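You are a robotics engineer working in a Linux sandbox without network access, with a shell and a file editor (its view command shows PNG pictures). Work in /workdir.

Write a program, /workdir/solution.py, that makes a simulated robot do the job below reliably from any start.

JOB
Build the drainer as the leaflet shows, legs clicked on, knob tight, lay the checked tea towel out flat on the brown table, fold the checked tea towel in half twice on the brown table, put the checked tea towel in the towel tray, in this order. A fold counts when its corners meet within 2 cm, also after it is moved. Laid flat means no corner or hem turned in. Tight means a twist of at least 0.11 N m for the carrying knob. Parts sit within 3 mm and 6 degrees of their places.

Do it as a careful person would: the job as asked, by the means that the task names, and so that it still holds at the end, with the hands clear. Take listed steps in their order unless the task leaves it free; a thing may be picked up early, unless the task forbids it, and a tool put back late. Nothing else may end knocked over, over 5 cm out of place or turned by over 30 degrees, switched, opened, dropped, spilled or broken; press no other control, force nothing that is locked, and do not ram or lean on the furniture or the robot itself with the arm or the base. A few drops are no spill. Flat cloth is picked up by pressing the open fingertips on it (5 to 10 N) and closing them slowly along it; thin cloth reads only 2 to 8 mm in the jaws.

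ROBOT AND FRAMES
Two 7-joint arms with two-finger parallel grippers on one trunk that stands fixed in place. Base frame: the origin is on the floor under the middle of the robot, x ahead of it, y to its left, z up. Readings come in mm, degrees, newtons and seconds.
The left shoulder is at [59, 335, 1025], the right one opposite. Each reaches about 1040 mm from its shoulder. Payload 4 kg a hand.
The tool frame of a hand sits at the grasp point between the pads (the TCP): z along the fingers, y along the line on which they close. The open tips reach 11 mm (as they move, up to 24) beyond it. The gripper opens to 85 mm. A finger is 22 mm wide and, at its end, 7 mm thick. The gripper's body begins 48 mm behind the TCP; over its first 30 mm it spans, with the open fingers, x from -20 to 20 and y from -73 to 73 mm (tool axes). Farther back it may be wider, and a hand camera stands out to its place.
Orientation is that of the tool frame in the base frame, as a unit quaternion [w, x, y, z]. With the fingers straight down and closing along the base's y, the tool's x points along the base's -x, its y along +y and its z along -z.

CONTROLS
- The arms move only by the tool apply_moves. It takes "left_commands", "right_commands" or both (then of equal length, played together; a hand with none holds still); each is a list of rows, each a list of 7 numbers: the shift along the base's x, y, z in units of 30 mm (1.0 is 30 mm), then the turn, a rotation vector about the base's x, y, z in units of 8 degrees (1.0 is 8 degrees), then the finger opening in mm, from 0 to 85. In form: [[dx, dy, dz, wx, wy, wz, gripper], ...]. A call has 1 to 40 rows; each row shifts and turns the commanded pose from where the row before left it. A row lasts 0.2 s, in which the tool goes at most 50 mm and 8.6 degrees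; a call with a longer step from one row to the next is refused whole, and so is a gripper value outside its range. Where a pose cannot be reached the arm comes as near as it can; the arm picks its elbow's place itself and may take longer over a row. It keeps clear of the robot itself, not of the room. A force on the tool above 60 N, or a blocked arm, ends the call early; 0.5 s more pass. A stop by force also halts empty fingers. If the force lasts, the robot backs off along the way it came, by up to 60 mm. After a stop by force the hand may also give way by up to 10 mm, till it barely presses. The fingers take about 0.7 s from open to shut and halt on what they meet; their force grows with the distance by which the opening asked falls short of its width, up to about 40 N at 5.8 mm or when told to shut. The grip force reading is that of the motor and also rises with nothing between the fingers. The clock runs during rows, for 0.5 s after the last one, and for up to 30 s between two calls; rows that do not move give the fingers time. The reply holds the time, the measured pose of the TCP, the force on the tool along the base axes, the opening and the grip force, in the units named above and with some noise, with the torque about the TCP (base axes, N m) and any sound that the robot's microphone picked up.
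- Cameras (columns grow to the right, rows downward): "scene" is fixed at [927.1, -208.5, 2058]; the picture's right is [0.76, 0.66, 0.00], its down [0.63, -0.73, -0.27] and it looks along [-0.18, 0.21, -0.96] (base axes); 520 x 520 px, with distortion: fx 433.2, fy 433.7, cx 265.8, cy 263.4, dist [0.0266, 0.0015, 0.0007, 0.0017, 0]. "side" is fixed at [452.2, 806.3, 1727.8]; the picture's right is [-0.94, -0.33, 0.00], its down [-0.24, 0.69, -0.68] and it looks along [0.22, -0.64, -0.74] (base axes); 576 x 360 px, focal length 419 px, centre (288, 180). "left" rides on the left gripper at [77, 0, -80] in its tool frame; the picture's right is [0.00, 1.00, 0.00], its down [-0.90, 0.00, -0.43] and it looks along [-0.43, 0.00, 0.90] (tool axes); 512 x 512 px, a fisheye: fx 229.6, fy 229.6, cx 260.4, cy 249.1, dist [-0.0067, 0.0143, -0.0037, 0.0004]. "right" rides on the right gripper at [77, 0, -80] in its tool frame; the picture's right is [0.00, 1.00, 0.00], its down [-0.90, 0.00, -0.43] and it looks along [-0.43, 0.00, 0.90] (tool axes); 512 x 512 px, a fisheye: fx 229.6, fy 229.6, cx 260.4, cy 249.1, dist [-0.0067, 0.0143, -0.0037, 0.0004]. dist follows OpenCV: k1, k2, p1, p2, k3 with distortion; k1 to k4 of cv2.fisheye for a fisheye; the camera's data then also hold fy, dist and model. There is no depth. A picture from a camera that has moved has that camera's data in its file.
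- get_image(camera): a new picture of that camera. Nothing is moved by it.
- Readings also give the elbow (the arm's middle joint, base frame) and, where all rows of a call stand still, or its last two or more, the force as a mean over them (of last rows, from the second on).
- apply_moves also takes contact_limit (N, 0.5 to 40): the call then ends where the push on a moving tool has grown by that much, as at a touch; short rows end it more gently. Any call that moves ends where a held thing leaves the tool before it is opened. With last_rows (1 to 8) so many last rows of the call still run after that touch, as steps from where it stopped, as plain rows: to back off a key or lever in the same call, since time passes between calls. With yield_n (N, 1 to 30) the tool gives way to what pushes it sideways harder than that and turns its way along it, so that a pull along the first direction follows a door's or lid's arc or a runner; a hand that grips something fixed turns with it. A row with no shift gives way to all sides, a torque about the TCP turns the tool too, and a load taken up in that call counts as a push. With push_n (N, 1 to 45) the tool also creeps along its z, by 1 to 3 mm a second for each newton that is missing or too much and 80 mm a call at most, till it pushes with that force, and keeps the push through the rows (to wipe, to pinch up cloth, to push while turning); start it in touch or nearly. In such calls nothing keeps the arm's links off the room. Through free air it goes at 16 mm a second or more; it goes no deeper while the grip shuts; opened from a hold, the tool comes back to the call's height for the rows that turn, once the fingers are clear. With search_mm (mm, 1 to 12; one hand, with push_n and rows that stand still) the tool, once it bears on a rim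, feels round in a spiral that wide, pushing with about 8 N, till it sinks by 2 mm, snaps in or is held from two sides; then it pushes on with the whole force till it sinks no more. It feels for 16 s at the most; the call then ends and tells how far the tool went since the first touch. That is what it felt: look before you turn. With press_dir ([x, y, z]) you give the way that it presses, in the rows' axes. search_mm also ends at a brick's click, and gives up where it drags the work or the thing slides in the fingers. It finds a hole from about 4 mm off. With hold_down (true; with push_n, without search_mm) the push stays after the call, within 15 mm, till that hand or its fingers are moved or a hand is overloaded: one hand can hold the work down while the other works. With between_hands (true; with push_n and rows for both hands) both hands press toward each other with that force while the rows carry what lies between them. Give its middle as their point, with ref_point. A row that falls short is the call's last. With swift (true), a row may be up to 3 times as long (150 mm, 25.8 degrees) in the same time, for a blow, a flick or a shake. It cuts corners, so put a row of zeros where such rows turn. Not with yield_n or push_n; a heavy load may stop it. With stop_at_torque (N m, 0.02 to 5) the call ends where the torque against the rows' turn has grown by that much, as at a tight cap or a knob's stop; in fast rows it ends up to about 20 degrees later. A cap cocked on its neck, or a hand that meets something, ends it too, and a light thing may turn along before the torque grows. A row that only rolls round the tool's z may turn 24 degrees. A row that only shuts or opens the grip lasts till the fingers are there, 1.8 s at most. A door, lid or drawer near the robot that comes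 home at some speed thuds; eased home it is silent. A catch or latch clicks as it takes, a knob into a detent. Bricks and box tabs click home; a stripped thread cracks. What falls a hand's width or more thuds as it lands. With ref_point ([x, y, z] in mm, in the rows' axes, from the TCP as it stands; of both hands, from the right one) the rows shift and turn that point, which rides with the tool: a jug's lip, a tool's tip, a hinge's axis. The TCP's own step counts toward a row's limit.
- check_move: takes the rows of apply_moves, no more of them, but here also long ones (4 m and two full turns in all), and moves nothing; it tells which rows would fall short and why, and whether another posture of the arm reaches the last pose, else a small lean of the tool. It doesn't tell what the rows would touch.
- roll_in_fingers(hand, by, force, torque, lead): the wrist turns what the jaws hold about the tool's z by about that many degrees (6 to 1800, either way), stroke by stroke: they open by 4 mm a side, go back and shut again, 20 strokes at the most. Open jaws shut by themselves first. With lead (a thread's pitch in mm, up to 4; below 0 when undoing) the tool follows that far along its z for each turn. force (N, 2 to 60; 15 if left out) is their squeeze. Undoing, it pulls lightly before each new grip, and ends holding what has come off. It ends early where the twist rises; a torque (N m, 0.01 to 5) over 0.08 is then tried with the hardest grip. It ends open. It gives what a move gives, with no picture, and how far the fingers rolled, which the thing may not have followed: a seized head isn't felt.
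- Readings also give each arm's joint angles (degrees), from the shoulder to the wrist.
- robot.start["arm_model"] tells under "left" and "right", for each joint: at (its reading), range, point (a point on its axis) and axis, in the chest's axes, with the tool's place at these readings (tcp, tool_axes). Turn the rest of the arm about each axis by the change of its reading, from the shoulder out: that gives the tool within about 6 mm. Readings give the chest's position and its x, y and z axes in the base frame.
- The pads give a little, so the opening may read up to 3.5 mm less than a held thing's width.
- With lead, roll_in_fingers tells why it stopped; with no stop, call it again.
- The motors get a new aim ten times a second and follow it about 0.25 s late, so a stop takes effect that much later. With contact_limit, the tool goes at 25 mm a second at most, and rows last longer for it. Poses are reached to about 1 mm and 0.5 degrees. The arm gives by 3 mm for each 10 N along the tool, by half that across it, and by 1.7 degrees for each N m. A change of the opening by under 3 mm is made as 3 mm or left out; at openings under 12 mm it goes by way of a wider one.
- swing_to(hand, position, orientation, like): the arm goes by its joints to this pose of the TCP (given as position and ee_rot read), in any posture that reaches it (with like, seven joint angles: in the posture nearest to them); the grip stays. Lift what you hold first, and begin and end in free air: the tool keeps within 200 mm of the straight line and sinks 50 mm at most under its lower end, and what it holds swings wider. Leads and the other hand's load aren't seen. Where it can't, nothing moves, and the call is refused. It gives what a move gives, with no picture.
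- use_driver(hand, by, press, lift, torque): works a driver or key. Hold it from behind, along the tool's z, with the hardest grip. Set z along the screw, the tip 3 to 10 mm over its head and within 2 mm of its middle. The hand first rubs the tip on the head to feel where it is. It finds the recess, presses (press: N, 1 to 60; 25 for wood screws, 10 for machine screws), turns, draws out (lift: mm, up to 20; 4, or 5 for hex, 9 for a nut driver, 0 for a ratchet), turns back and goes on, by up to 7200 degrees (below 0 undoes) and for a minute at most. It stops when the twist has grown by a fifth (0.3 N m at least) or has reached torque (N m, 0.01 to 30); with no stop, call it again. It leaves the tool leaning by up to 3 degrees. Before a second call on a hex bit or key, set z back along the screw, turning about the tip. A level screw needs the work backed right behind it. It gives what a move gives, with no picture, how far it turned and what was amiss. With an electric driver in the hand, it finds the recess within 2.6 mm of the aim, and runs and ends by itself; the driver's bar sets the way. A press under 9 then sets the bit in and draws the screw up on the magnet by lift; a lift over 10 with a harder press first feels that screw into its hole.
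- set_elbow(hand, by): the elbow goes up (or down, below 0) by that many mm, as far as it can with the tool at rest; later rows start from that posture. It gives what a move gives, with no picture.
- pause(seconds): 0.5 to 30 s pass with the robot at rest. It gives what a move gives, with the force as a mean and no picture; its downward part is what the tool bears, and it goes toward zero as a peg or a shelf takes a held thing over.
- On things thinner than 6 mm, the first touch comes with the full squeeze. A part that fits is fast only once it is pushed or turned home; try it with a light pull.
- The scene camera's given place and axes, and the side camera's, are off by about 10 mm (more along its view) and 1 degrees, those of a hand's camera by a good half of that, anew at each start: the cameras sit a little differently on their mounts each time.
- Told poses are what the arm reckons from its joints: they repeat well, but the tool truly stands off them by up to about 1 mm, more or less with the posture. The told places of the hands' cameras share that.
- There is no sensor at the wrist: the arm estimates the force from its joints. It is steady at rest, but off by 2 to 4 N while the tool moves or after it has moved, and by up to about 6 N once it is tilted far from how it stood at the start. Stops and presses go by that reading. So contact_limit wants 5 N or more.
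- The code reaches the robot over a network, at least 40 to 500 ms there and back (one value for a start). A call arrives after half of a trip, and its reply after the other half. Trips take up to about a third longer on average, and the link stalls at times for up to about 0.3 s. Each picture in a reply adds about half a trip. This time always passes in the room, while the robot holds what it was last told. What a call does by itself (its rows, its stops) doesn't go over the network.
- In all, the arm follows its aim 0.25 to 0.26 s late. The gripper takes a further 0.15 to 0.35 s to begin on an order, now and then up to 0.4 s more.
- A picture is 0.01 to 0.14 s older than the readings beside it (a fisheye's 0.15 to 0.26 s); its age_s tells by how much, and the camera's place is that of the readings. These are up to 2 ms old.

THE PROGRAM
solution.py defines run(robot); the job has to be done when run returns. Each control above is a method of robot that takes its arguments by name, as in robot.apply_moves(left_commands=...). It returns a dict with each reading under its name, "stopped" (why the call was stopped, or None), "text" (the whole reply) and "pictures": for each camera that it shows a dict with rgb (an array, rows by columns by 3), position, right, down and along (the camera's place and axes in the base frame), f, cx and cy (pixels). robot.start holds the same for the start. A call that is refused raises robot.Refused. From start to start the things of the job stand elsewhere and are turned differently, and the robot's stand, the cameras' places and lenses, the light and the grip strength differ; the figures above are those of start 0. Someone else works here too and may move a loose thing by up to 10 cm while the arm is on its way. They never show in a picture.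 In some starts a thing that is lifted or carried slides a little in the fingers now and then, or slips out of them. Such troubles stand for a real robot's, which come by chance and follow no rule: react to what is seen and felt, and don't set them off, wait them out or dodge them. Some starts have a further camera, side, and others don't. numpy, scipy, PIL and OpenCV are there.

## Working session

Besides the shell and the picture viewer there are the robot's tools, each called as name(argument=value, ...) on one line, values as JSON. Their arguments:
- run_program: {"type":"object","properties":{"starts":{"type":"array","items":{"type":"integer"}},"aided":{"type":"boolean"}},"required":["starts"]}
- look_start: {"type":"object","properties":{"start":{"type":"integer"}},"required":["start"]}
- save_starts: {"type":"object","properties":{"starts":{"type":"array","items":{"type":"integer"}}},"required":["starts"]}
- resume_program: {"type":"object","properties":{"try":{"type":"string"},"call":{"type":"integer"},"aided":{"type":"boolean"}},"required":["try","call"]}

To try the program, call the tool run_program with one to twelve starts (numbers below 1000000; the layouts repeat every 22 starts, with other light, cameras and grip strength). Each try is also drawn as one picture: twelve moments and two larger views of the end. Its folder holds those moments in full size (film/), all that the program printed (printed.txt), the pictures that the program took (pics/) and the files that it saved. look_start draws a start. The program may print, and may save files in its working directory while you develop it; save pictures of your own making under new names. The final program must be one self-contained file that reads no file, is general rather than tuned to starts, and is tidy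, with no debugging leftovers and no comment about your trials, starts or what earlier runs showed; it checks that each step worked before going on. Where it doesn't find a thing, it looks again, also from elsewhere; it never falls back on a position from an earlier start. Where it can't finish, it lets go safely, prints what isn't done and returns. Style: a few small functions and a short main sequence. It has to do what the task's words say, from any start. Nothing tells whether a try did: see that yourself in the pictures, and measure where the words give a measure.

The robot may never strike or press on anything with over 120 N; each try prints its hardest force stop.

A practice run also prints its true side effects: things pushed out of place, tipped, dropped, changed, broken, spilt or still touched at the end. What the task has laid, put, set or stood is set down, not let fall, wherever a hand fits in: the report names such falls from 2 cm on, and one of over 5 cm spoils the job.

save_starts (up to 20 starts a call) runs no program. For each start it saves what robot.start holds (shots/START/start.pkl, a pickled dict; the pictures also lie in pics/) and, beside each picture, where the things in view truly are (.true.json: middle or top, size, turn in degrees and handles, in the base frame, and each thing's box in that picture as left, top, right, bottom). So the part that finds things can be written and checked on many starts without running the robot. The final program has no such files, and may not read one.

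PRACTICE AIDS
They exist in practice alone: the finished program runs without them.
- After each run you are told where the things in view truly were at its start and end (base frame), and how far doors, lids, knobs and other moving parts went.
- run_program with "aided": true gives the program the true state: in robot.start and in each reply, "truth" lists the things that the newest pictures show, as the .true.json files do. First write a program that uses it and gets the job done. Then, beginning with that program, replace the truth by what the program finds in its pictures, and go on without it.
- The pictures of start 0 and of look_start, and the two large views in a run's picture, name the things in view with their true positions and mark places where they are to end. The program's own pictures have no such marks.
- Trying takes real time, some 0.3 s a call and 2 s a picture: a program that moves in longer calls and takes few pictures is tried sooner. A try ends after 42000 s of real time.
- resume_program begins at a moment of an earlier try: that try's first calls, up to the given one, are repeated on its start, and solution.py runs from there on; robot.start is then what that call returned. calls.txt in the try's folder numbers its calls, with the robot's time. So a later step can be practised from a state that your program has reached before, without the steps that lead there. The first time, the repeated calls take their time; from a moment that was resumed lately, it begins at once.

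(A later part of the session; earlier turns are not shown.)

```bash
cd /workdir && ls && wc -l src/*.py dev/*.py && cat src/a_head.py src/b_motion.py src/c_camera.py
```

```text
__pycache__
cl.sh
dev
lg.sh
mk.sh
pics
runs
scratch
shots
solution.py
src
start0
t.py
tmp_m.py
v
    21 src/a_head.py
   136 src/b_motion.py
    53 src/c_camera.py
   149 src/d_sight.py
   285 src/e_parts.py
   382 src/f_cloth.py
    45 dev/base0.py
    53 dev/cam.py
    32 dev/clear.py
    73 dev/cloth0.py
    26 dev/ctrace.py
    55 dev/dbg.py
   105 dev/exp1.py
   156 dev/exp2.py
   141 dev/exp3.py
     8 dev/exp4.py
    14 dev/exp5.py
    15 dev/exp6.py
    15 dev/exp7.py
    29 dev/fake.py
    11 dev/mont.py
    55 dev/trace.py
  1859 total
from collections import namedtuple

import cv2
import numpy as np
from scipy import ndimage, optimize
from scipy.spatial.transform import Rotation

HANDS = ("left", "right")
SIDE = {"left": 1, "right": -1}
SHOULDER = {hand: np.array([59.0, 335.0 * SIDE[hand], 1025.0]) for hand in HANDS}
FINGERS_DOWN = Rotation.from_quat([0, 1, 0, 0])
TIP = 24.0            # from the TCP to the shut fingertips
HAND_LENGTH = 333.5   # from the wrist to the shut fingertips
REACH = 710.0         # from the shoulder to the wrist
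TABLE = 740.0
OVER_CUPS = TABLE + 110
OVER_KNOB = TABLE + 175


class Unfinished(Exception):
    pass


# ---------------------------------------------------------------- motion
# A pose holds the place of the shut fingertips, the hand's yaw, and its lean:
# a level vector that points where the fingers point, as long as the angle.

def unit(degrees):
    return np.array([np.cos(np.radians(degrees)), np.sin(np.radians(degrees))])


def bearing(v):
    return np.degrees(np.arctan2(v[1], v[0]))


def wrap(degrees, period=360.0):
    return (degrees + period / 2) % period - period / 2


def leaning(lean):
    return Rotation.from_rotvec([lean[1], -lean[0], 0], degrees=True)


def turn_of(pose):
    return leaning(pose[4:6]) * Rotation.from_euler("z", pose[3], degrees=True) * FINGERS_DOWN


def tip_loss(width):
    """How much shorter the fingers are at this opening."""
    return np.interp(width, [16, 34, 52, 85], [0, 1, 3.7, 13])


def shifted(pose, x=0.0, y=0.0, z=0.0):
    return pose + np.array([x, y, z, 0, 0, 0])


def raised(pose, z):
    return shifted(pose, z=max(0.0, z - pose[2]))


def reach_needed(hand, pose):
    return np.linalg.norm(pose[:3] - turn_of(pose).apply([0, 0, HAND_LENGTH]) - SHOULDER[hand])


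def in_reach(hand, pose, towards=None):
    """The pose, leaning on `towards` (or away from the shoulder) as far as it takes to reach it."""
    way = np.r_[0, 0, 0, 0, unit(bearing(pose[:2] - SHOULDER[hand][:2]) if towards is None else towards)]
    while reach_needed(hand, pose) > REACH and np.linalg.norm(pose[4:]) < 80:
        pose = pose + way
    return pose


def pose_of(hand, xy, z, heading=0.0, lean=(0.0, 0.0), towards=None):
    """A pose in reach with the hand's camera on the side of `heading`."""
    return in_reach(hand, np.array([xy[0], xy[1], z, heading + 180 * SIDE[hand], *lean], float), towards)


class Arms:
    """Plays paths of poses on the two arms and keeps the newest readings."""

    def __init__(self, robot):
        self.robot = robot
        self.opening = {h: float(np.clip(robot.start[h + "_width"], 0, 85)) for h in HANDS}
        self.aim = {h: np.zeros(6) for h in HANDS}
        self.mount = {h: np.zeros(6) for h in HANDS}
        for hand in HANDS:
            forearm = np.array(robot.start[hand + "_position"][:2]) - robot.start[hand + "_elbow"][:2]
            self.aim[hand][3] = bearing(forearm) + SIDE[hand] * (180 - robot.start[hand + "_joint angles"][6])
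        self.take(robot.start)

    def pose(self, hand):
        w, x, y, z = self.reply[hand + "_ee_rot"]
        turn = Rotation.from_quat([x, y, z, w])
        along = turn.apply([0, 0, 1])
        lean = unit(bearing(along)) * np.degrees(np.arccos(np.clip(-along[2], -1, 1)))
        yaw = bearing((leaning(lean).inv() * turn).apply([-1, 0, 0]))
        yaw = self.aim[hand][3] + wrap(yaw - self.aim[hand][3])
        return np.array([*(self.reply[hand + "_position"] + TIP * along), yaw, *lean])

    def width(self, hand):
        return self.reply[hand + "_width"]

    def force(self, hand):
        return np.array(self.reply[hand + "_contact_force"])

    def heard(self, sound):
        return any(line.startswith("heard") and sound in line for line in self.reply["text"].splitlines())

    def take(self, reply, exact=False):
        """Note a reply. After a plain move the aim is only nudged towards the noisy reading."""
        self.reply = reply
        for hand in HANDS:
            error = self.pose(hand) - self.aim[hand]
            self.aim[hand] += error * (0.3 if exact and np.abs(error).max() < 2.5 else 1.0)

    def row(self, hand, pose, opening):
        before, after = turn_of(self.aim[hand]), turn_of(pose)
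        shift = pose[:3] - self.aim[hand][:3] - after.apply([0, 0, TIP]) + before.apply([0, 0, TIP])
        turn = (after * before.inv()).as_rotvec(degrees=True)
        self.aim[hand], self.opening[hand] = np.array(pose, float), opening
        return [*map(float, shift / 30), *map(float, turn / 8), float(opening)]

    def play(self, tracks, **options):
        """Play one pose and opening per row for each hand; False if that was cut short."""
        for first in range(0, len(next(iter(tracks.values()))), 40):
            yaws = {hand: self.aim[hand][3] for hand in tracks}
            commands = {hand + "_commands": [self.row(hand, *step) for step in track[first:first + 40]]
                        for hand, track in tracks.items()}
            reply = self.robot.apply_moves(**commands, **options)
            for hand in tracks if reply["stopped"] else ():
                self.aim[hand][3] = (self.aim[hand][3] + yaws[hand]) / 2
            self.take(reply, exact=not reply["stopped"] and "push_n" not in options)
            if reply["stopped"]:
                return False
        return True

    def move(self, paths, opening=None, step=45.0, turn=8.0, **options):
        """Move each hand in `paths` through its poses, the hands keeping pace with each other."""
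        paths = {h: [self.aim[h], *np.atleast_2d(p)] for h, p in paths.items()}
        tracks = {h: [] for h in paths}
        for k in range(1, len(next(iter(paths.values())))):
            spans = [p[k] - p[k - 1] for p in paths.values()]
            rows = max(max(np.linalg.norm(s[:3]) / step, np.linalg.norm(s[3:]) / turn) for s in spans)
            shares = np.linspace(0, 1, max(1, int(np.ceil(rows))) + 1)[1:]
            for (hand, path), span in zip(paths.items(), spans):
                width = self.opening[hand] if opening is None else opening
                tracks[hand] += [(path[k - 1] + s * span, width) for s in shares]
        return self.play(tracks, **options)

    def fingers(self, hands, openings, **options):
        """Stand still while the fingers go through these openings, one per row."""
        return self.play({h: [(self.aim[h].copy(), w) for w in openings] for h in hands}, **options)

    def picture(self, hand):
        self.robot.pause(seconds=0.5)
        pic = remounted(self.robot.get_image(camera=hand)["pictures"][hand], self.mount[hand])
        return dict(pic, **tints(pic))


# ---------------------------------------------------------------- cameras

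def project(pic, points):
    """Pixels (column, row) of points in the base frame, in a hand's fisheye picture."""
    local = (np.asarray(points, float) - pic["position"]) @ np.array([pic["right"], pic["down"], pic["along"]]).T
    radius = np.linalg.norm(local[..., :2], axis=-1, keepdims=True) + 1e-9
    angle = np.arctan2(radius, local[..., 2:])
    scale = angle * np.polyval([*pic["dist"][::-1], 1], angle ** 2) / radius
    return local[..., :2] * scale * [pic["f"], pic["fy"]] + [pic["cx"], pic["cy"]]


def remounted(pic, mount):
    """The picture with its camera shifted and turned in its own axes."""
    axes = np.array([pic["right"], pic["down"], pic["along"]])
    right, down, along = Rotation.from_rotvec(mount[3:], degrees=True).as_matrix().T @ axes
    return dict(pic, position=pic["position"] + mount[:3] @ axes, right=right, down=down, along=along)


def read(image, pixels):
    return ndimage.map_coordinates(image, [pixels[..., 1], pixels[..., 0]], order=1, cval=np.nan)


def sample(pic, image, points):
    return read(image, project(pic, points))


def grid(low, high, z, grain):
    x, y = np.meshgrid(np.arange(low[0], high[0], grain), np.arange(low[1], high[1], grain), indexing="ij")
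    return np.stack([x, y, np.full(x.shape, float(z))], -1)


def disc(radius):
    return cv2.getStructuringElement(cv2.MORPH_ELLIPSE, (2 * int(radius) + 1,) * 2)


def tints(pic):
    """Images that are about 1 on things of a colour and 0 on the table's wood; nan where the gripper may be."""
    rgb = cv2.GaussianBlur(pic["rgb"].astype(np.float32), (0, 0), 0.5) + 4
    warm, yellow = np.moveaxis(np.log(rgb[..., :2] / rgb[..., 1:]), -1, 0)
    wood = (abs(warm - 0.35) < 0.17) & (abs(yellow - 0.27) < 0.15) & (rgb[..., 0] > 60)
    r, g, b = np.moveaxis(rgb / np.median(rgb[wood], axis=0), -1, 0)
    green = np.clip(np.log(g / r) * 2 - 0.9, 0, 1) * (b < 1.35 * g)
    no_cup = 1 - cv2.dilate(cv2.morphologyEx(green, cv2.MORPH_CLOSE, disc(4)), disc(1))
    images = {"green": green, "light": (b - 1) / 1.5, "blue": np.log(b / g) / 0.75, "wood": 1 + np.log(r / b) / 0.6,
              "yellow": np.clip(np.log(g / b) / 0.35, 0, 1) * np.clip(2 * g - 1, 0, 1),
              "pale": np.clip(np.log(b / r) / 0.35, 0, 1) * np.clip(2 * b - 2, 0, 1) * (1 - green),
              "dark": np.clip(0.6 - 0.92 * r + 0.32 * b + 0.9 * np.log(b / r), 0, 1) * no_cup,
              "red": np.log(r / g) - np.maximum(0, np.log(g / b)), "white": (g - 1) / 1.3 * (r > 1.1)}
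    rows, columns = np.indices(r.shape) - np.reshape([pic["cy"], pic["cx"]], (2, 1, 1))
    hidden = (np.hypot(rows, columns) > 1.08 * pic["f"]) | (rows > 0.16 * pic["f"])
    return {name: np.where(hidden, np.nan, image) for name, image in images.items()}
```

```bash
cd /workdir && cat src/d_sight.py
```

```text
# ---------------------------------------------------------------- outlines
# A thing's place is laid out like a hand's pose. An outline takes the eye's
# position in the thing's frame and gives short directed pieces of its edge.

def stance(place):
    return (leaning(place[4:6]) * Rotation.from_euler("z", place[3], degrees=True)).as_matrix()


def placed(place, points):
    return place[:3] + np.asarray(points, float) @ stance(place).T


def pieces(line):
    return np.stack([line[:-1], line[1:]], 1)


def rectangle(size):
    """The top edges of a slab, but for those whose side face is in view."""
    def outline(eye):
        found = []
        for k in range(4):
            out, half, length = unit(90 * k), size[k % 2] / 2, size[1 - k % 2] / 2 - 6
            if eye[:2] @ out < half - 3:
                line = out * half + np.outer(np.linspace(-length, length, 21), unit(90 * k + 90))
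                found.append(pieces(np.c_[line, np.zeros(21)]))
        return np.concatenate(found)
    return outline


def round_thing(bottom, top, bottom_radius, top_radius):
    def outline(eye):
        away = bearing(-eye)
        overhang = (top_radius - bottom_radius) * (eye[2] - top) / (top - bottom)
        graze = np.degrees(np.arccos(-min(1, (top_radius + overhang) / (np.linalg.norm(eye[:2]) + 1e-9))))
        far = np.c_[top_radius * unit(away + np.linspace(-graze, graze, 15)).T, np.full(15, top)]
        near = np.c_[bottom_radius * unit(away + np.linspace(graze, 360 - graze, 6)).T, np.full(6, bottom)]
        sides = [np.linspace(far[-1], near[0], 7), near, np.linspace(near[-1], far[0], 7)]
        return np.concatenate([pieces(line) for line in [far, *sides[:3 * int(graze < 140)]]])
    return outline


def across(pic, edge):
    """The middle and the outward direction, in the picture, of each piece of an edge."""
    ends = project(pic, edge)
    along = ends[..., 1, :] - ends[..., 0, :]
    return ends.mean(-2), along[..., ::-1] * [-1, 1] / (np.linalg.norm(along, axis=-1, keepdims=True) + 1e-9)


def find_edge(pic, image, edge, reach):
    """Where `image` falls most steeply within `reach` pixels of each piece; no direction where it doesn't."""
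    middle, outward = across(pic, edge)
    steps = np.arange(-reach - 3, reach + 3.1, 0.25)
    profile = read(image, middle[:, None] + steps[:, None] * outward[:, None])
    fall = -ndimage.gaussian_filter1d(np.nan_to_num(profile), 3.2, axis=1, order=1)[:, 12:-12]
    seen = np.isfinite(profile).all(1) & (fall.max(1) > 0.012)
    return middle + steps[12 + fall.argmax(1), None] * outward, outward * seen[:, None]


def sighting(pic, thing, place, reach):
    """The pieces of a thing's outline, where the picture has them and which way they face."""
    edge = thing.outline((pic["position"] - place[:3]) @ stance(place))
    return edge, *find_edge(pic, pic[thing.tint], placed(place, edge), reach)


def misses(pic, place, edge, target, outward, bloom):
    return ((project(pic, placed(place, edge)).mean(1) - target) * outward).sum(1) + bloom * outward.any(1)


def fit(pic, thing, place, free, reaches):
    """Adjust the `free` numbers of a place to a picture; also gives the share of the outline that agrees."""
    place, change = np.array(place, float), np.eye(6)[free]
    for reach in reaches:
        seen = sighting(pic, thing, place, reach)
        result = optimize.least_squares(
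            lambda x: np.r_[misses(pic, place + x[1:] @ change, *seen, x[0]), 1.5 * x[0], 0.03 * x[1:]],
            np.zeros(len(free) + 1), loss="cauchy", f_scale=max(0.7, reach / 4))
        place += result.x[1:] @ change
    agreed = seen[2].any(1) & (np.abs(result.fun[:len(seen[0])]) < 1.2)
    return place, agreed.sum() / max(1, len(agreed))


def fit_mount(pics, thing, place):
    """How a camera sits on its hand, from several pictures of one thing; also gives the share that agrees."""
    x, change = np.zeros(10), np.eye(6)[[0, 1, 3]]
    for reach in (14, 9, 5, 3, 2):
        seen = [sighting(remounted(pic, x[:6]), thing, place + x[6:9] @ change, reach) for pic in pics]

        def all_misses(x):
            found = [misses(remounted(p, x[:6]), place + x[6:9] @ change, *s, x[9]) for p, s in zip(pics, seen)]
            return np.concatenate([*found, x[:6] * [0.04, 0.04, 0.04, 0.4, 0.4, 0.4], x[9:]])

        result = optimize.least_squares(all_misses, x, loss="soft_l1", f_scale=reach / 6)
        x = result.x
    return x[:6], np.mean(np.concatenate([s[2].any(1) for s in seen]) & (np.abs(result.fun[:-7]) < 1.2))


# ---------------------------------------------------------------- things

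Part = namedtuple("Part", "name tint outline radius height grip contrast")
Slab = namedtuple("Slab", "name tint outline size top mask solid")
LEG = Part("leg", "dark", round_thing(0, 56, 8, 8), 8, 66, 36, 0.3)
KNOB = Part("knob", "dark", round_thing(50, 66, 14, 14), 14, 66, 47, 0.42)
RING = Part("ring", "yellow", round_thing(0, 9, 17, 17), 17, 9, 1, 0.45)
CUP = Part("cup", "green", round_thing(0, 98, 23.3, 26), 26, 98, 78, 0.45)
BASE = Slab("base", "light", rectangle((164, 164)), (164, 164), TABLE + 16, "pale", (0.8, 1.1))
PLATE = Slab("plate", "light", rectangle((160, 160)), (160, 160), TABLE + 6, "pale", (0.45, 0.8))
SEATED_PLATE = PLATE._replace(top=TABLE + 78, solid=(0.4, 1.1))
TRAY = Slab("tray", "blue", rectangle((310, 240)), (310, 240), TABLE + 30, "blue", (0.0, 1.1))


def contrast(pic, part, spot):
    middle, outward = across(pic, spot + part.outline(pic["position"] - spot))
    gap = 1.6 + part.radius / 16
    steps = np.clip(read(pic[part.tint], middle + np.array([-gap, gap])[:, None, None] * outward), 0, 1)
    return np.nansum(steps[0] - steps[1]) / max(np.isfinite(steps).all(0).sum(), 0.8 * len(middle))


def standing(pic):
    """The parts that a picture shows standing on the table, each with its place."""
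    found, claimed = [], np.zeros(pic["dark"].shape, np.uint8)
    for part in (CUP, KNOB, LEG, RING):
        spots = grid((505, -300), (885, 575), TABLE, 1.5 + part.radius / 8).reshape(-1, 3)
        spots = spots[np.linalg.norm(spots[:, :2] - pic["position"][:2], axis=1) < 270]
        rim = np.c_[0.8 * part.radius * unit(np.arange(0, 360, 60)).T, np.full(6, 0.9 * part.height)]
        near = ndimage.maximum_filter(np.nan_to_num(pic[part.tint]), 4)
        spots = spots[np.sum(sample(pic, near, spots[:, None] + rim) > 0.45, axis=1) > 4]
        for score, *spot in sorted(((contrast(pic, part, spot), *spot) for spot in spots), reverse=True):
            if score > part.contrast and not sample(pic, claimed, spot + rim.mean(0)[None])[0]:
                found.append((part, fit(pic, part, [*spot, 0, 0, 0], [0, 1], (3, 2))[0]))
                hull = cv2.convexHull(np.int32(project(pic, spot + np.r_[rim * [1.5, 1.5, 1.1], rim * [1, 1, 0]])))
                cv2.fillConvexPoly(claimed, hull, 1)
    return found


def lying(pic, slab):
    """The rough place of a rectangular thing in a picture, or None."""
    points = grid((490, -600), (925, 580), slab.top, 2)
    labels, count = ndimage.label(cv2.morphologyEx(np.uint8(sample(pic, pic[slab.mask], points) > 0.5),
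                                                   cv2.MORPH_OPEN, disc(1)))
    for label in 1 + np.flatnonzero(np.bincount(labels.ravel())[1:] > 1500):
        patch = points[labels == label, :2]
        middle, sides, yaw = cv2.minAreaRect(patch.astype(np.float32))
        if sides[0] < sides[1]:
            sides, yaw = sides[::-1], yaw + 90
        if np.allclose(sides, slab.size, rtol=0.11) and slab.solid[0] < 4 * len(patch) / np.prod(sides) < slab.solid[1]:
            return np.array([*middle, slab.top, wrap(yaw, 90 if slab.size[0] == slab.size[1] else 180), 0, 0])
    return None
```

```bash
cd /workdir && cat src/e_parts.py
```

```text
# ---------------------------------------------------------------- looking

def look(arms, hand, xy, z=OVER_KNOB, heading=None):
    """A picture from straight above a spot, taken with the fingertips at height z."""
    heading = bearing(xy - SHOULDER[hand][:2]) if heading is None else heading
    arms.move({hand: pose_of(hand, xy - 77 * unit(heading), z, heading)})
    return arms.picture(hand)


def search_views(hand):
    views = [(640, 330), (780, 330), (640, 130), (780, 130), (680, 480), (560, 300), (680, -60)]
    return [np.array([x, y * SIDE[hand]], float) for x, y in views]


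def locate(arms, hand, slab, last=None, z=OVER_KNOB, heading=-30.0):
    """The place of a slab, seen from above it; the search begins where it was `last`."""
    views = [(xy, z + 70) for xy in search_views(hand)]
    if last is not None:
        views = [(last[:2], z), (last[:2], z + 90), *views]
    for xy, height in views:
        pic = look(arms, hand, xy, height, heading)
        place = lying(pic, slab)
        if place is not None and np.linalg.norm(place[:2] - pic["position"][:2]) > 40:
            pic = look(arms, hand, place[:2], z, heading)
            place = lying(pic, slab)
        if place is not None and np.linalg.norm(place[:2] - pic["position"][:2]) < 70:
            place, share = fit(pic, slab, place, [0, 1, 3], (8, 4, 2))
            if share > 0.4:
                return place if last is None else np.r_[place[:3], last[3] + wrap(place[3] - last[3], 90), 0, 0]
    raise Unfinished(f"the {slab.name} is not to be found")


def calibrate(arms, hand, slab):
    """Find a slab, and from four sides of it how the hand's camera is mounted."""
    for _ in range(3):
        place = locate(arms, hand, slab, heading=-135.0 * SIDE[hand])
        pics = [look(arms, hand, place[:2] + ahead * unit(heading * SIDE[hand]), TABLE + z, heading * SIDE[hand])
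                for heading, ahead, z in ((-135, -55, 130), (-45, 55, 240), (135, -55, 240), (45, -55, 130))]
        mount, share = fit_mount(pics, slab, place)
        if share > 0.55:
            arms.mount[hand] += mount
            return place
    raise Unfinished(f"the {hand} camera's views of the {slab.name} disagree")


def find_part(arms, part, drainer):
    """The place of a loose part, and the things round it as rows of x, y, radius and top."""
    def loose(pic):
        return [(kind, place) for kind, place in standing(pic)
                if np.abs((place[:3] - drainer[:3]) @ stance(drainer))[:2].max() > 84 + kind.radius / 2]

    seen = []
    for view in ((620, 170), (620, -40), (730, 70), (550, 70), (620, -200), (780, 260), (640, 480)):
        found = loose(look(arms, "left", np.array(view, float), OVER_KNOB + 20))
        seen += found
        for rough in sorted((p for kind, p in found if kind is part), key=lambda p: -p[1]):
            close = loose(look(arms, "left", rough[:2]))
            seen += close
            for place in (p for kind, p in close if kind is part and np.linalg.norm(p - rough) < 15):
                others = [(*p[:2], kind.radius, TABLE + kind.height) for kind, p in seen
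                          if np.linalg.norm(p - place) > 15]
                return place, np.array(others + bulk_of(drainer))
    raise Unfinished(f"no {part.name} is to be found standing on the table")


def bulk_of(drainer):
    body = [(*placed(drainer, [x, y, 0])[:2], 30, drainer[2] + 28) for x in (-54, 0, 54) for y in (-54, 0, 54)]
    return body + [(*placed(drainer, peg)[:2], 12, TABLE + 82) for peg in PEGS]


# ---------------------------------------------------------------- handling parts

def opening_for(part):
    return 2 * part.radius + 16


def holds(arms, part):
    return abs(arms.width("left") - 2 * part.radius + 0.5) < 3.5


def room(points, obstacles):
    """The least distance of points from upright cylinders."""
    beside = np.linalg.norm(points[:, None, :2] - obstacles[:, :2], axis=2) - obstacles[:, 2]
    return np.maximum(beside, points[:, None, 2] - obstacles[:, 3]).min()


def hand_points(pose, opening):
    sections = ((0, 11, 8), (20, 11, 11), (38, 12, 14), (50, 18, 30), (62, 18, 46), (75, 20, 60), (100, 20, 60))
    points = [(x, share * min(73, opening / 2 + out), -back) for back, thick, out in sections
              for x in (-thick, thick) for share in (-1, -0.7, 0.7, 1)]
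    points += [(x, y, -back) for x, back in ((-42, 104), (45, 102), (70, 92), (97, 100)) for y in (-20, 0, 20)]
    return pose[:3] + turn_of(pose).apply(points)


def grasp_pose(part, place, obstacles):
    """The grasp that keeps clearest of the neighbours, upright if there is one in reach."""
    def pose(heading, lean):
        slope = np.tan(np.radians(lean))
        ahead = slope * min(part.height - part.grip, 20) / 2 * unit(heading)
        z = TABLE + max(part.grip, 1 + 11 * abs(slope))
        return np.array([*(place[:2] + ahead), z, heading + 180, *(lean * unit(heading))])

    def merit(pose):
        lean = np.linalg.norm(pose[4:])
        clear = min(12, room(hand_points(pose, opening_for(part)), obstacles))
        return clear - 4 * (lean > 0) - 0.1 * lean - 0.01 * abs(pose[3] - 170)

    outward = bearing(place[:2] - SHOULDER["left"][:2])
    poses = [pose(outward + turn, lean) for turn in range(-150, 141, 10) for lean in (0, 8, -8, 15, -15, 22, 30, 40)]
    return max((p for p in poses if reach_needed("left", raised(p, OVER_CUPS + part.grip)) < REACH),
               key=merit, default=None)


def lower(arms, goal, early):
    """Go over a pose and down to it, feeling for a touch from `early` mm above; gives the height that is left."""
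    arms.move({"left": [raised(goal, arms.aim["left"][2]), shifted(goal, z=early)]})
    arms.move({"left": shifted(goal, z=-10)}, step=4, contact_limit=7)
    return arms.aim["left"][2] - goal[2]


def release(arms, opening, z=OVER_KNOB):
    arms.fingers(["left"], [opening])
    rise(arms, z)


def rise(arms, z):
    pose = arms.aim["left"]
    arms.move({"left": [shifted(pose, z=15), raised(shifted(pose, z=15), z)]})


def set_aside(arms, part, grasp, obstacles):
    """Stand the held part on a free spot of the table that the upright hand reaches."""
    def merit(pose):
        body = np.c_[pose[:2] + part.radius * unit(np.arange(0, 360, 45)).T, np.full(8, TABLE)]
        return min(30, room(np.r_[body, hand_points(pose, opening_for(part))], obstacles)) + pose[1] / 100

    spots = grid((545, 30), (650, 230), grasp[2], 12).reshape(-1, 3)
    lower(arms, max((np.r_[spot, grasp[3:]] for spot in spots), key=merit), 12)
    release(arms, opening_for(part), OVER_CUPS)


def pick_up(arms, part, drainer):
    """End with a part in the upright left hand, above the others; gives the things round it."""
    for _ in range(6):
        place, obstacles = find_part(arms, part, drainer)
        grasp = grasp_pose(part, place, obstacles)
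        if grasp is None:
            raise Unfinished(f"a {part.name} is out of reach")
        arms.move({"left": [raised(grasp, OVER_CUPS + 20), raised(grasp, TABLE + part.height + 30)]}, opening_for(part))
        pic = arms.picture("left")
        now = fit(pic, part, place, [0, 1], (4, 2))[0]
        still_there = np.linalg.norm(now - place) < 5 and contrast(pic, part, now[:3]) > 0.4 * part.contrast
        if still_there and arms.move({"left": grasp}, step=15):
            arms.fingers(["left"], [0])
        if not holds(arms, part):
            release(arms, opening_for(part), OVER_CUPS + 20)
            continue
        rise(arms, OVER_CUPS + part.grip)
        if holds(arms, part) and not grasp[4:].any():
            return obstacles
        if holds(arms, part):
            set_aside(arms, part, grasp, obstacles)
    raise Unfinished(f"a {part.name} could not be picked up")


# ---------------------------------------------------------------- the drainer

PEGS = [(68, 68, 0), (68, -68, 0), (-68, 68, 0), (-68, -68, 0)]
HOLES = [(34, 34, -72), (34, -34, -72), (-34, 34, -72), (-34, -34, -72)]


def put_on(arms, part, slab, drainer, seat, depth, force):
    """Fetch a part and bring it down on its seat, a point of the slab; ends holding it there."""
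    heading = drainer[3] + (wrap(bearing(seat), 180) if part is CUP else -30)
    for _ in range(3):
        obstacles = pick_up(arms, part, drainer)
        for _ in range(3):
            drainer[:] = locate(arms, "left", slab, drainer, OVER_KNOB + part.grip, heading)
            if not holds(arms, part):
                break
            goal = np.r_[placed(drainer, seat) + [0, 0, part.grip], heading + 180, 0, 0]
            if lower(arms, goal, depth + 10) > min(3, depth / 2):
                arms.fingers(["left"], [0] * 10, push_n=force, search_mm=4)
            if holds(arms, part) and (arms.heard("snap") or arms.aim["left"][2] - goal[2] < min(3, depth / 2)):
                return
            rise(arms, OVER_KNOB + part.grip)
        else:
            set_aside(arms, part, pose_of("left", (0, 0), TABLE + part.grip), obstacles)
    raise Unfinished(f"a {part.name} does not go into its place")


def height_at(arms, xy, expected):
    """How far the top of what stands at a spot is above the expected height, by touch."""
    arms.fingers(["left"], [0])
    return lower(arms, np.r_[xy, expected, arms.aim["left"][3], 0, 0], 14)


def click_leg_on(arms, base, peg):
    put_on(arms, LEG, BASE, base, peg, 12, 45)
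    if not arms.heard("snap"):
        arms.fingers(["left"], [0] * 10, push_n=45)
    clicked, xy = arms.heard("snap"), arms.aim["left"][:2].copy()
    release(arms, opening_for(LEG), OVER_CUPS)
    if not clicked:
        height_at(arms, xy, base[2] + LEG.height)
        arms.fingers(["left"], [0] * 12, push_n=45)
        clicked = arms.heard("snap")
        rise(arms, OVER_CUPS)
        if not clicked and abs(height_at(arms, xy, base[2] + LEG.height)) > 1.5:
            raise Unfinished("a leg does not click on")
        rise(arms, OVER_CUPS)


def carrying(pose, place, goal):
    """The pose that brings a thing, held at `place` in `pose`, to `goal`."""
    turn = np.r_[0, 0, 0, wrap(goal[3] - place[3], 90), 0, 0]
    return np.r_[goal[:3] + placed(turn, pose[:3] - place[:3]), pose[3] + turn[3], placed(turn, [*pose[4:], 0])[:2]]


def put_plate_on(arms, base):
    boss = Part("plate", None, None, 11, 20, 10, None)
    for _ in range(4):
        base[:] = locate(arms, "left", BASE, base, heading=base[3] - 30)
        plate = locate(arms, "left", PLATE, heading=0.0)
        grasp = np.r_[plate[:2] + [1, 0], TABLE + boss.grip, 180, 18, 0]
        arms.move({"left": [raised(grasp, OVER_CUPS + 20), shifted(grasp, z=60)]}, 42)
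        now, share = fit(arms.picture("left"), PLATE, plate, [0, 1, 3], (4, 2))
        if share > 0.3 and np.linalg.norm(now - plate) < 4 and arms.move({"left": grasp}, step=15):
            arms.fingers(["left"], [0])
        if not holds(arms, boss):
            release(arms, 42, OVER_CUPS + 20)
            continue
        seat = np.r_[base[:2], SEATED_PLATE.top, base[3], 0, 0]
        over = shifted(seat, z=45)
        rise(arms, OVER_CUPS + boss.grip)
        arms.move({"left": carrying(grasp, plate, over)})
        for twist in (0, 0.6, -0.6):
            held, share = fit(arms.picture("left"), PLATE, over, [0, 1, 2, 3], (12, 6, 3, 2))
            if share < 0.25 or not holds(arms, boss):
                break
            before = arms.aim["left"].copy()
            goal = carrying(before, held, seat + [0, 0, 0, twist, 0, 0])
            if lower(arms, goal, 18) > 3:
                arms.fingers(["left"], [0] * 10, push_n=10, search_mm=3, press_dir=[0, 0, -1])
            if holds(arms, boss) and abs(arms.aim["left"][2] - goal[2]) < 3:
                release(arms, 36)
                return locate(arms, "left", SEATED_PLATE, seat, heading=seat[3] - 30)
            arms.move({"left": [raised(arms.aim["left"], before[2]), before]})
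        if holds(arms, boss):
            lower(arms, grasp, 12)
        release(arms, 42, OVER_CUPS + 20)
    raise Unfinished("the plate does not go on the legs")


def screw_knob_on(arms, plate):
    put_on(arms, KNOB, SEATED_PLATE, plate, (0, 0, 22), 3, 8)
    xy = arms.aim["left"][:2].copy()
    arms.fingers(["left"], [0] * 3, push_n=5)
    for _ in range(4):
        arms.take(arms.robot.roll_in_fingers(hand="left", by=1440, force=20, torque=0.18, lead=1.25))
        arms.opening["left"] = arms.width("left")
        if "torque" in (arms.reply["stopped"] or ""):
            break
    else:
        raise Unfinished("the knob does not get tight")
    rise(arms, OVER_KNOB + 10)
    if abs(height_at(arms, xy, plate[2] + 14 + KNOB.height)) > 2.5:
        raise Unfinished("the knob is not screwed down")
    rise(arms, OVER_KNOB + 10)


def build_drainer(arms):
    arms.move({"right": pose_of("right", (500, -480), 1000, 135)})
    base = calibrate(arms, "left", BASE)
    for peg in PEGS:
        click_leg_on(arms, base, peg)
    plate = put_plate_on(arms, base)
    put_on(arms, RING, SEATED_PLATE, plate, (0, 0, 0), 14, 8)
    release(arms, opening_for(RING) - 6)
    screw_knob_on(arms, plate)
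    for hole in HOLES:
        put_on(arms, CUP, SEATED_PLATE, plate, hole, 72, 8)
        release(arms, opening_for(CUP) - 6)
```

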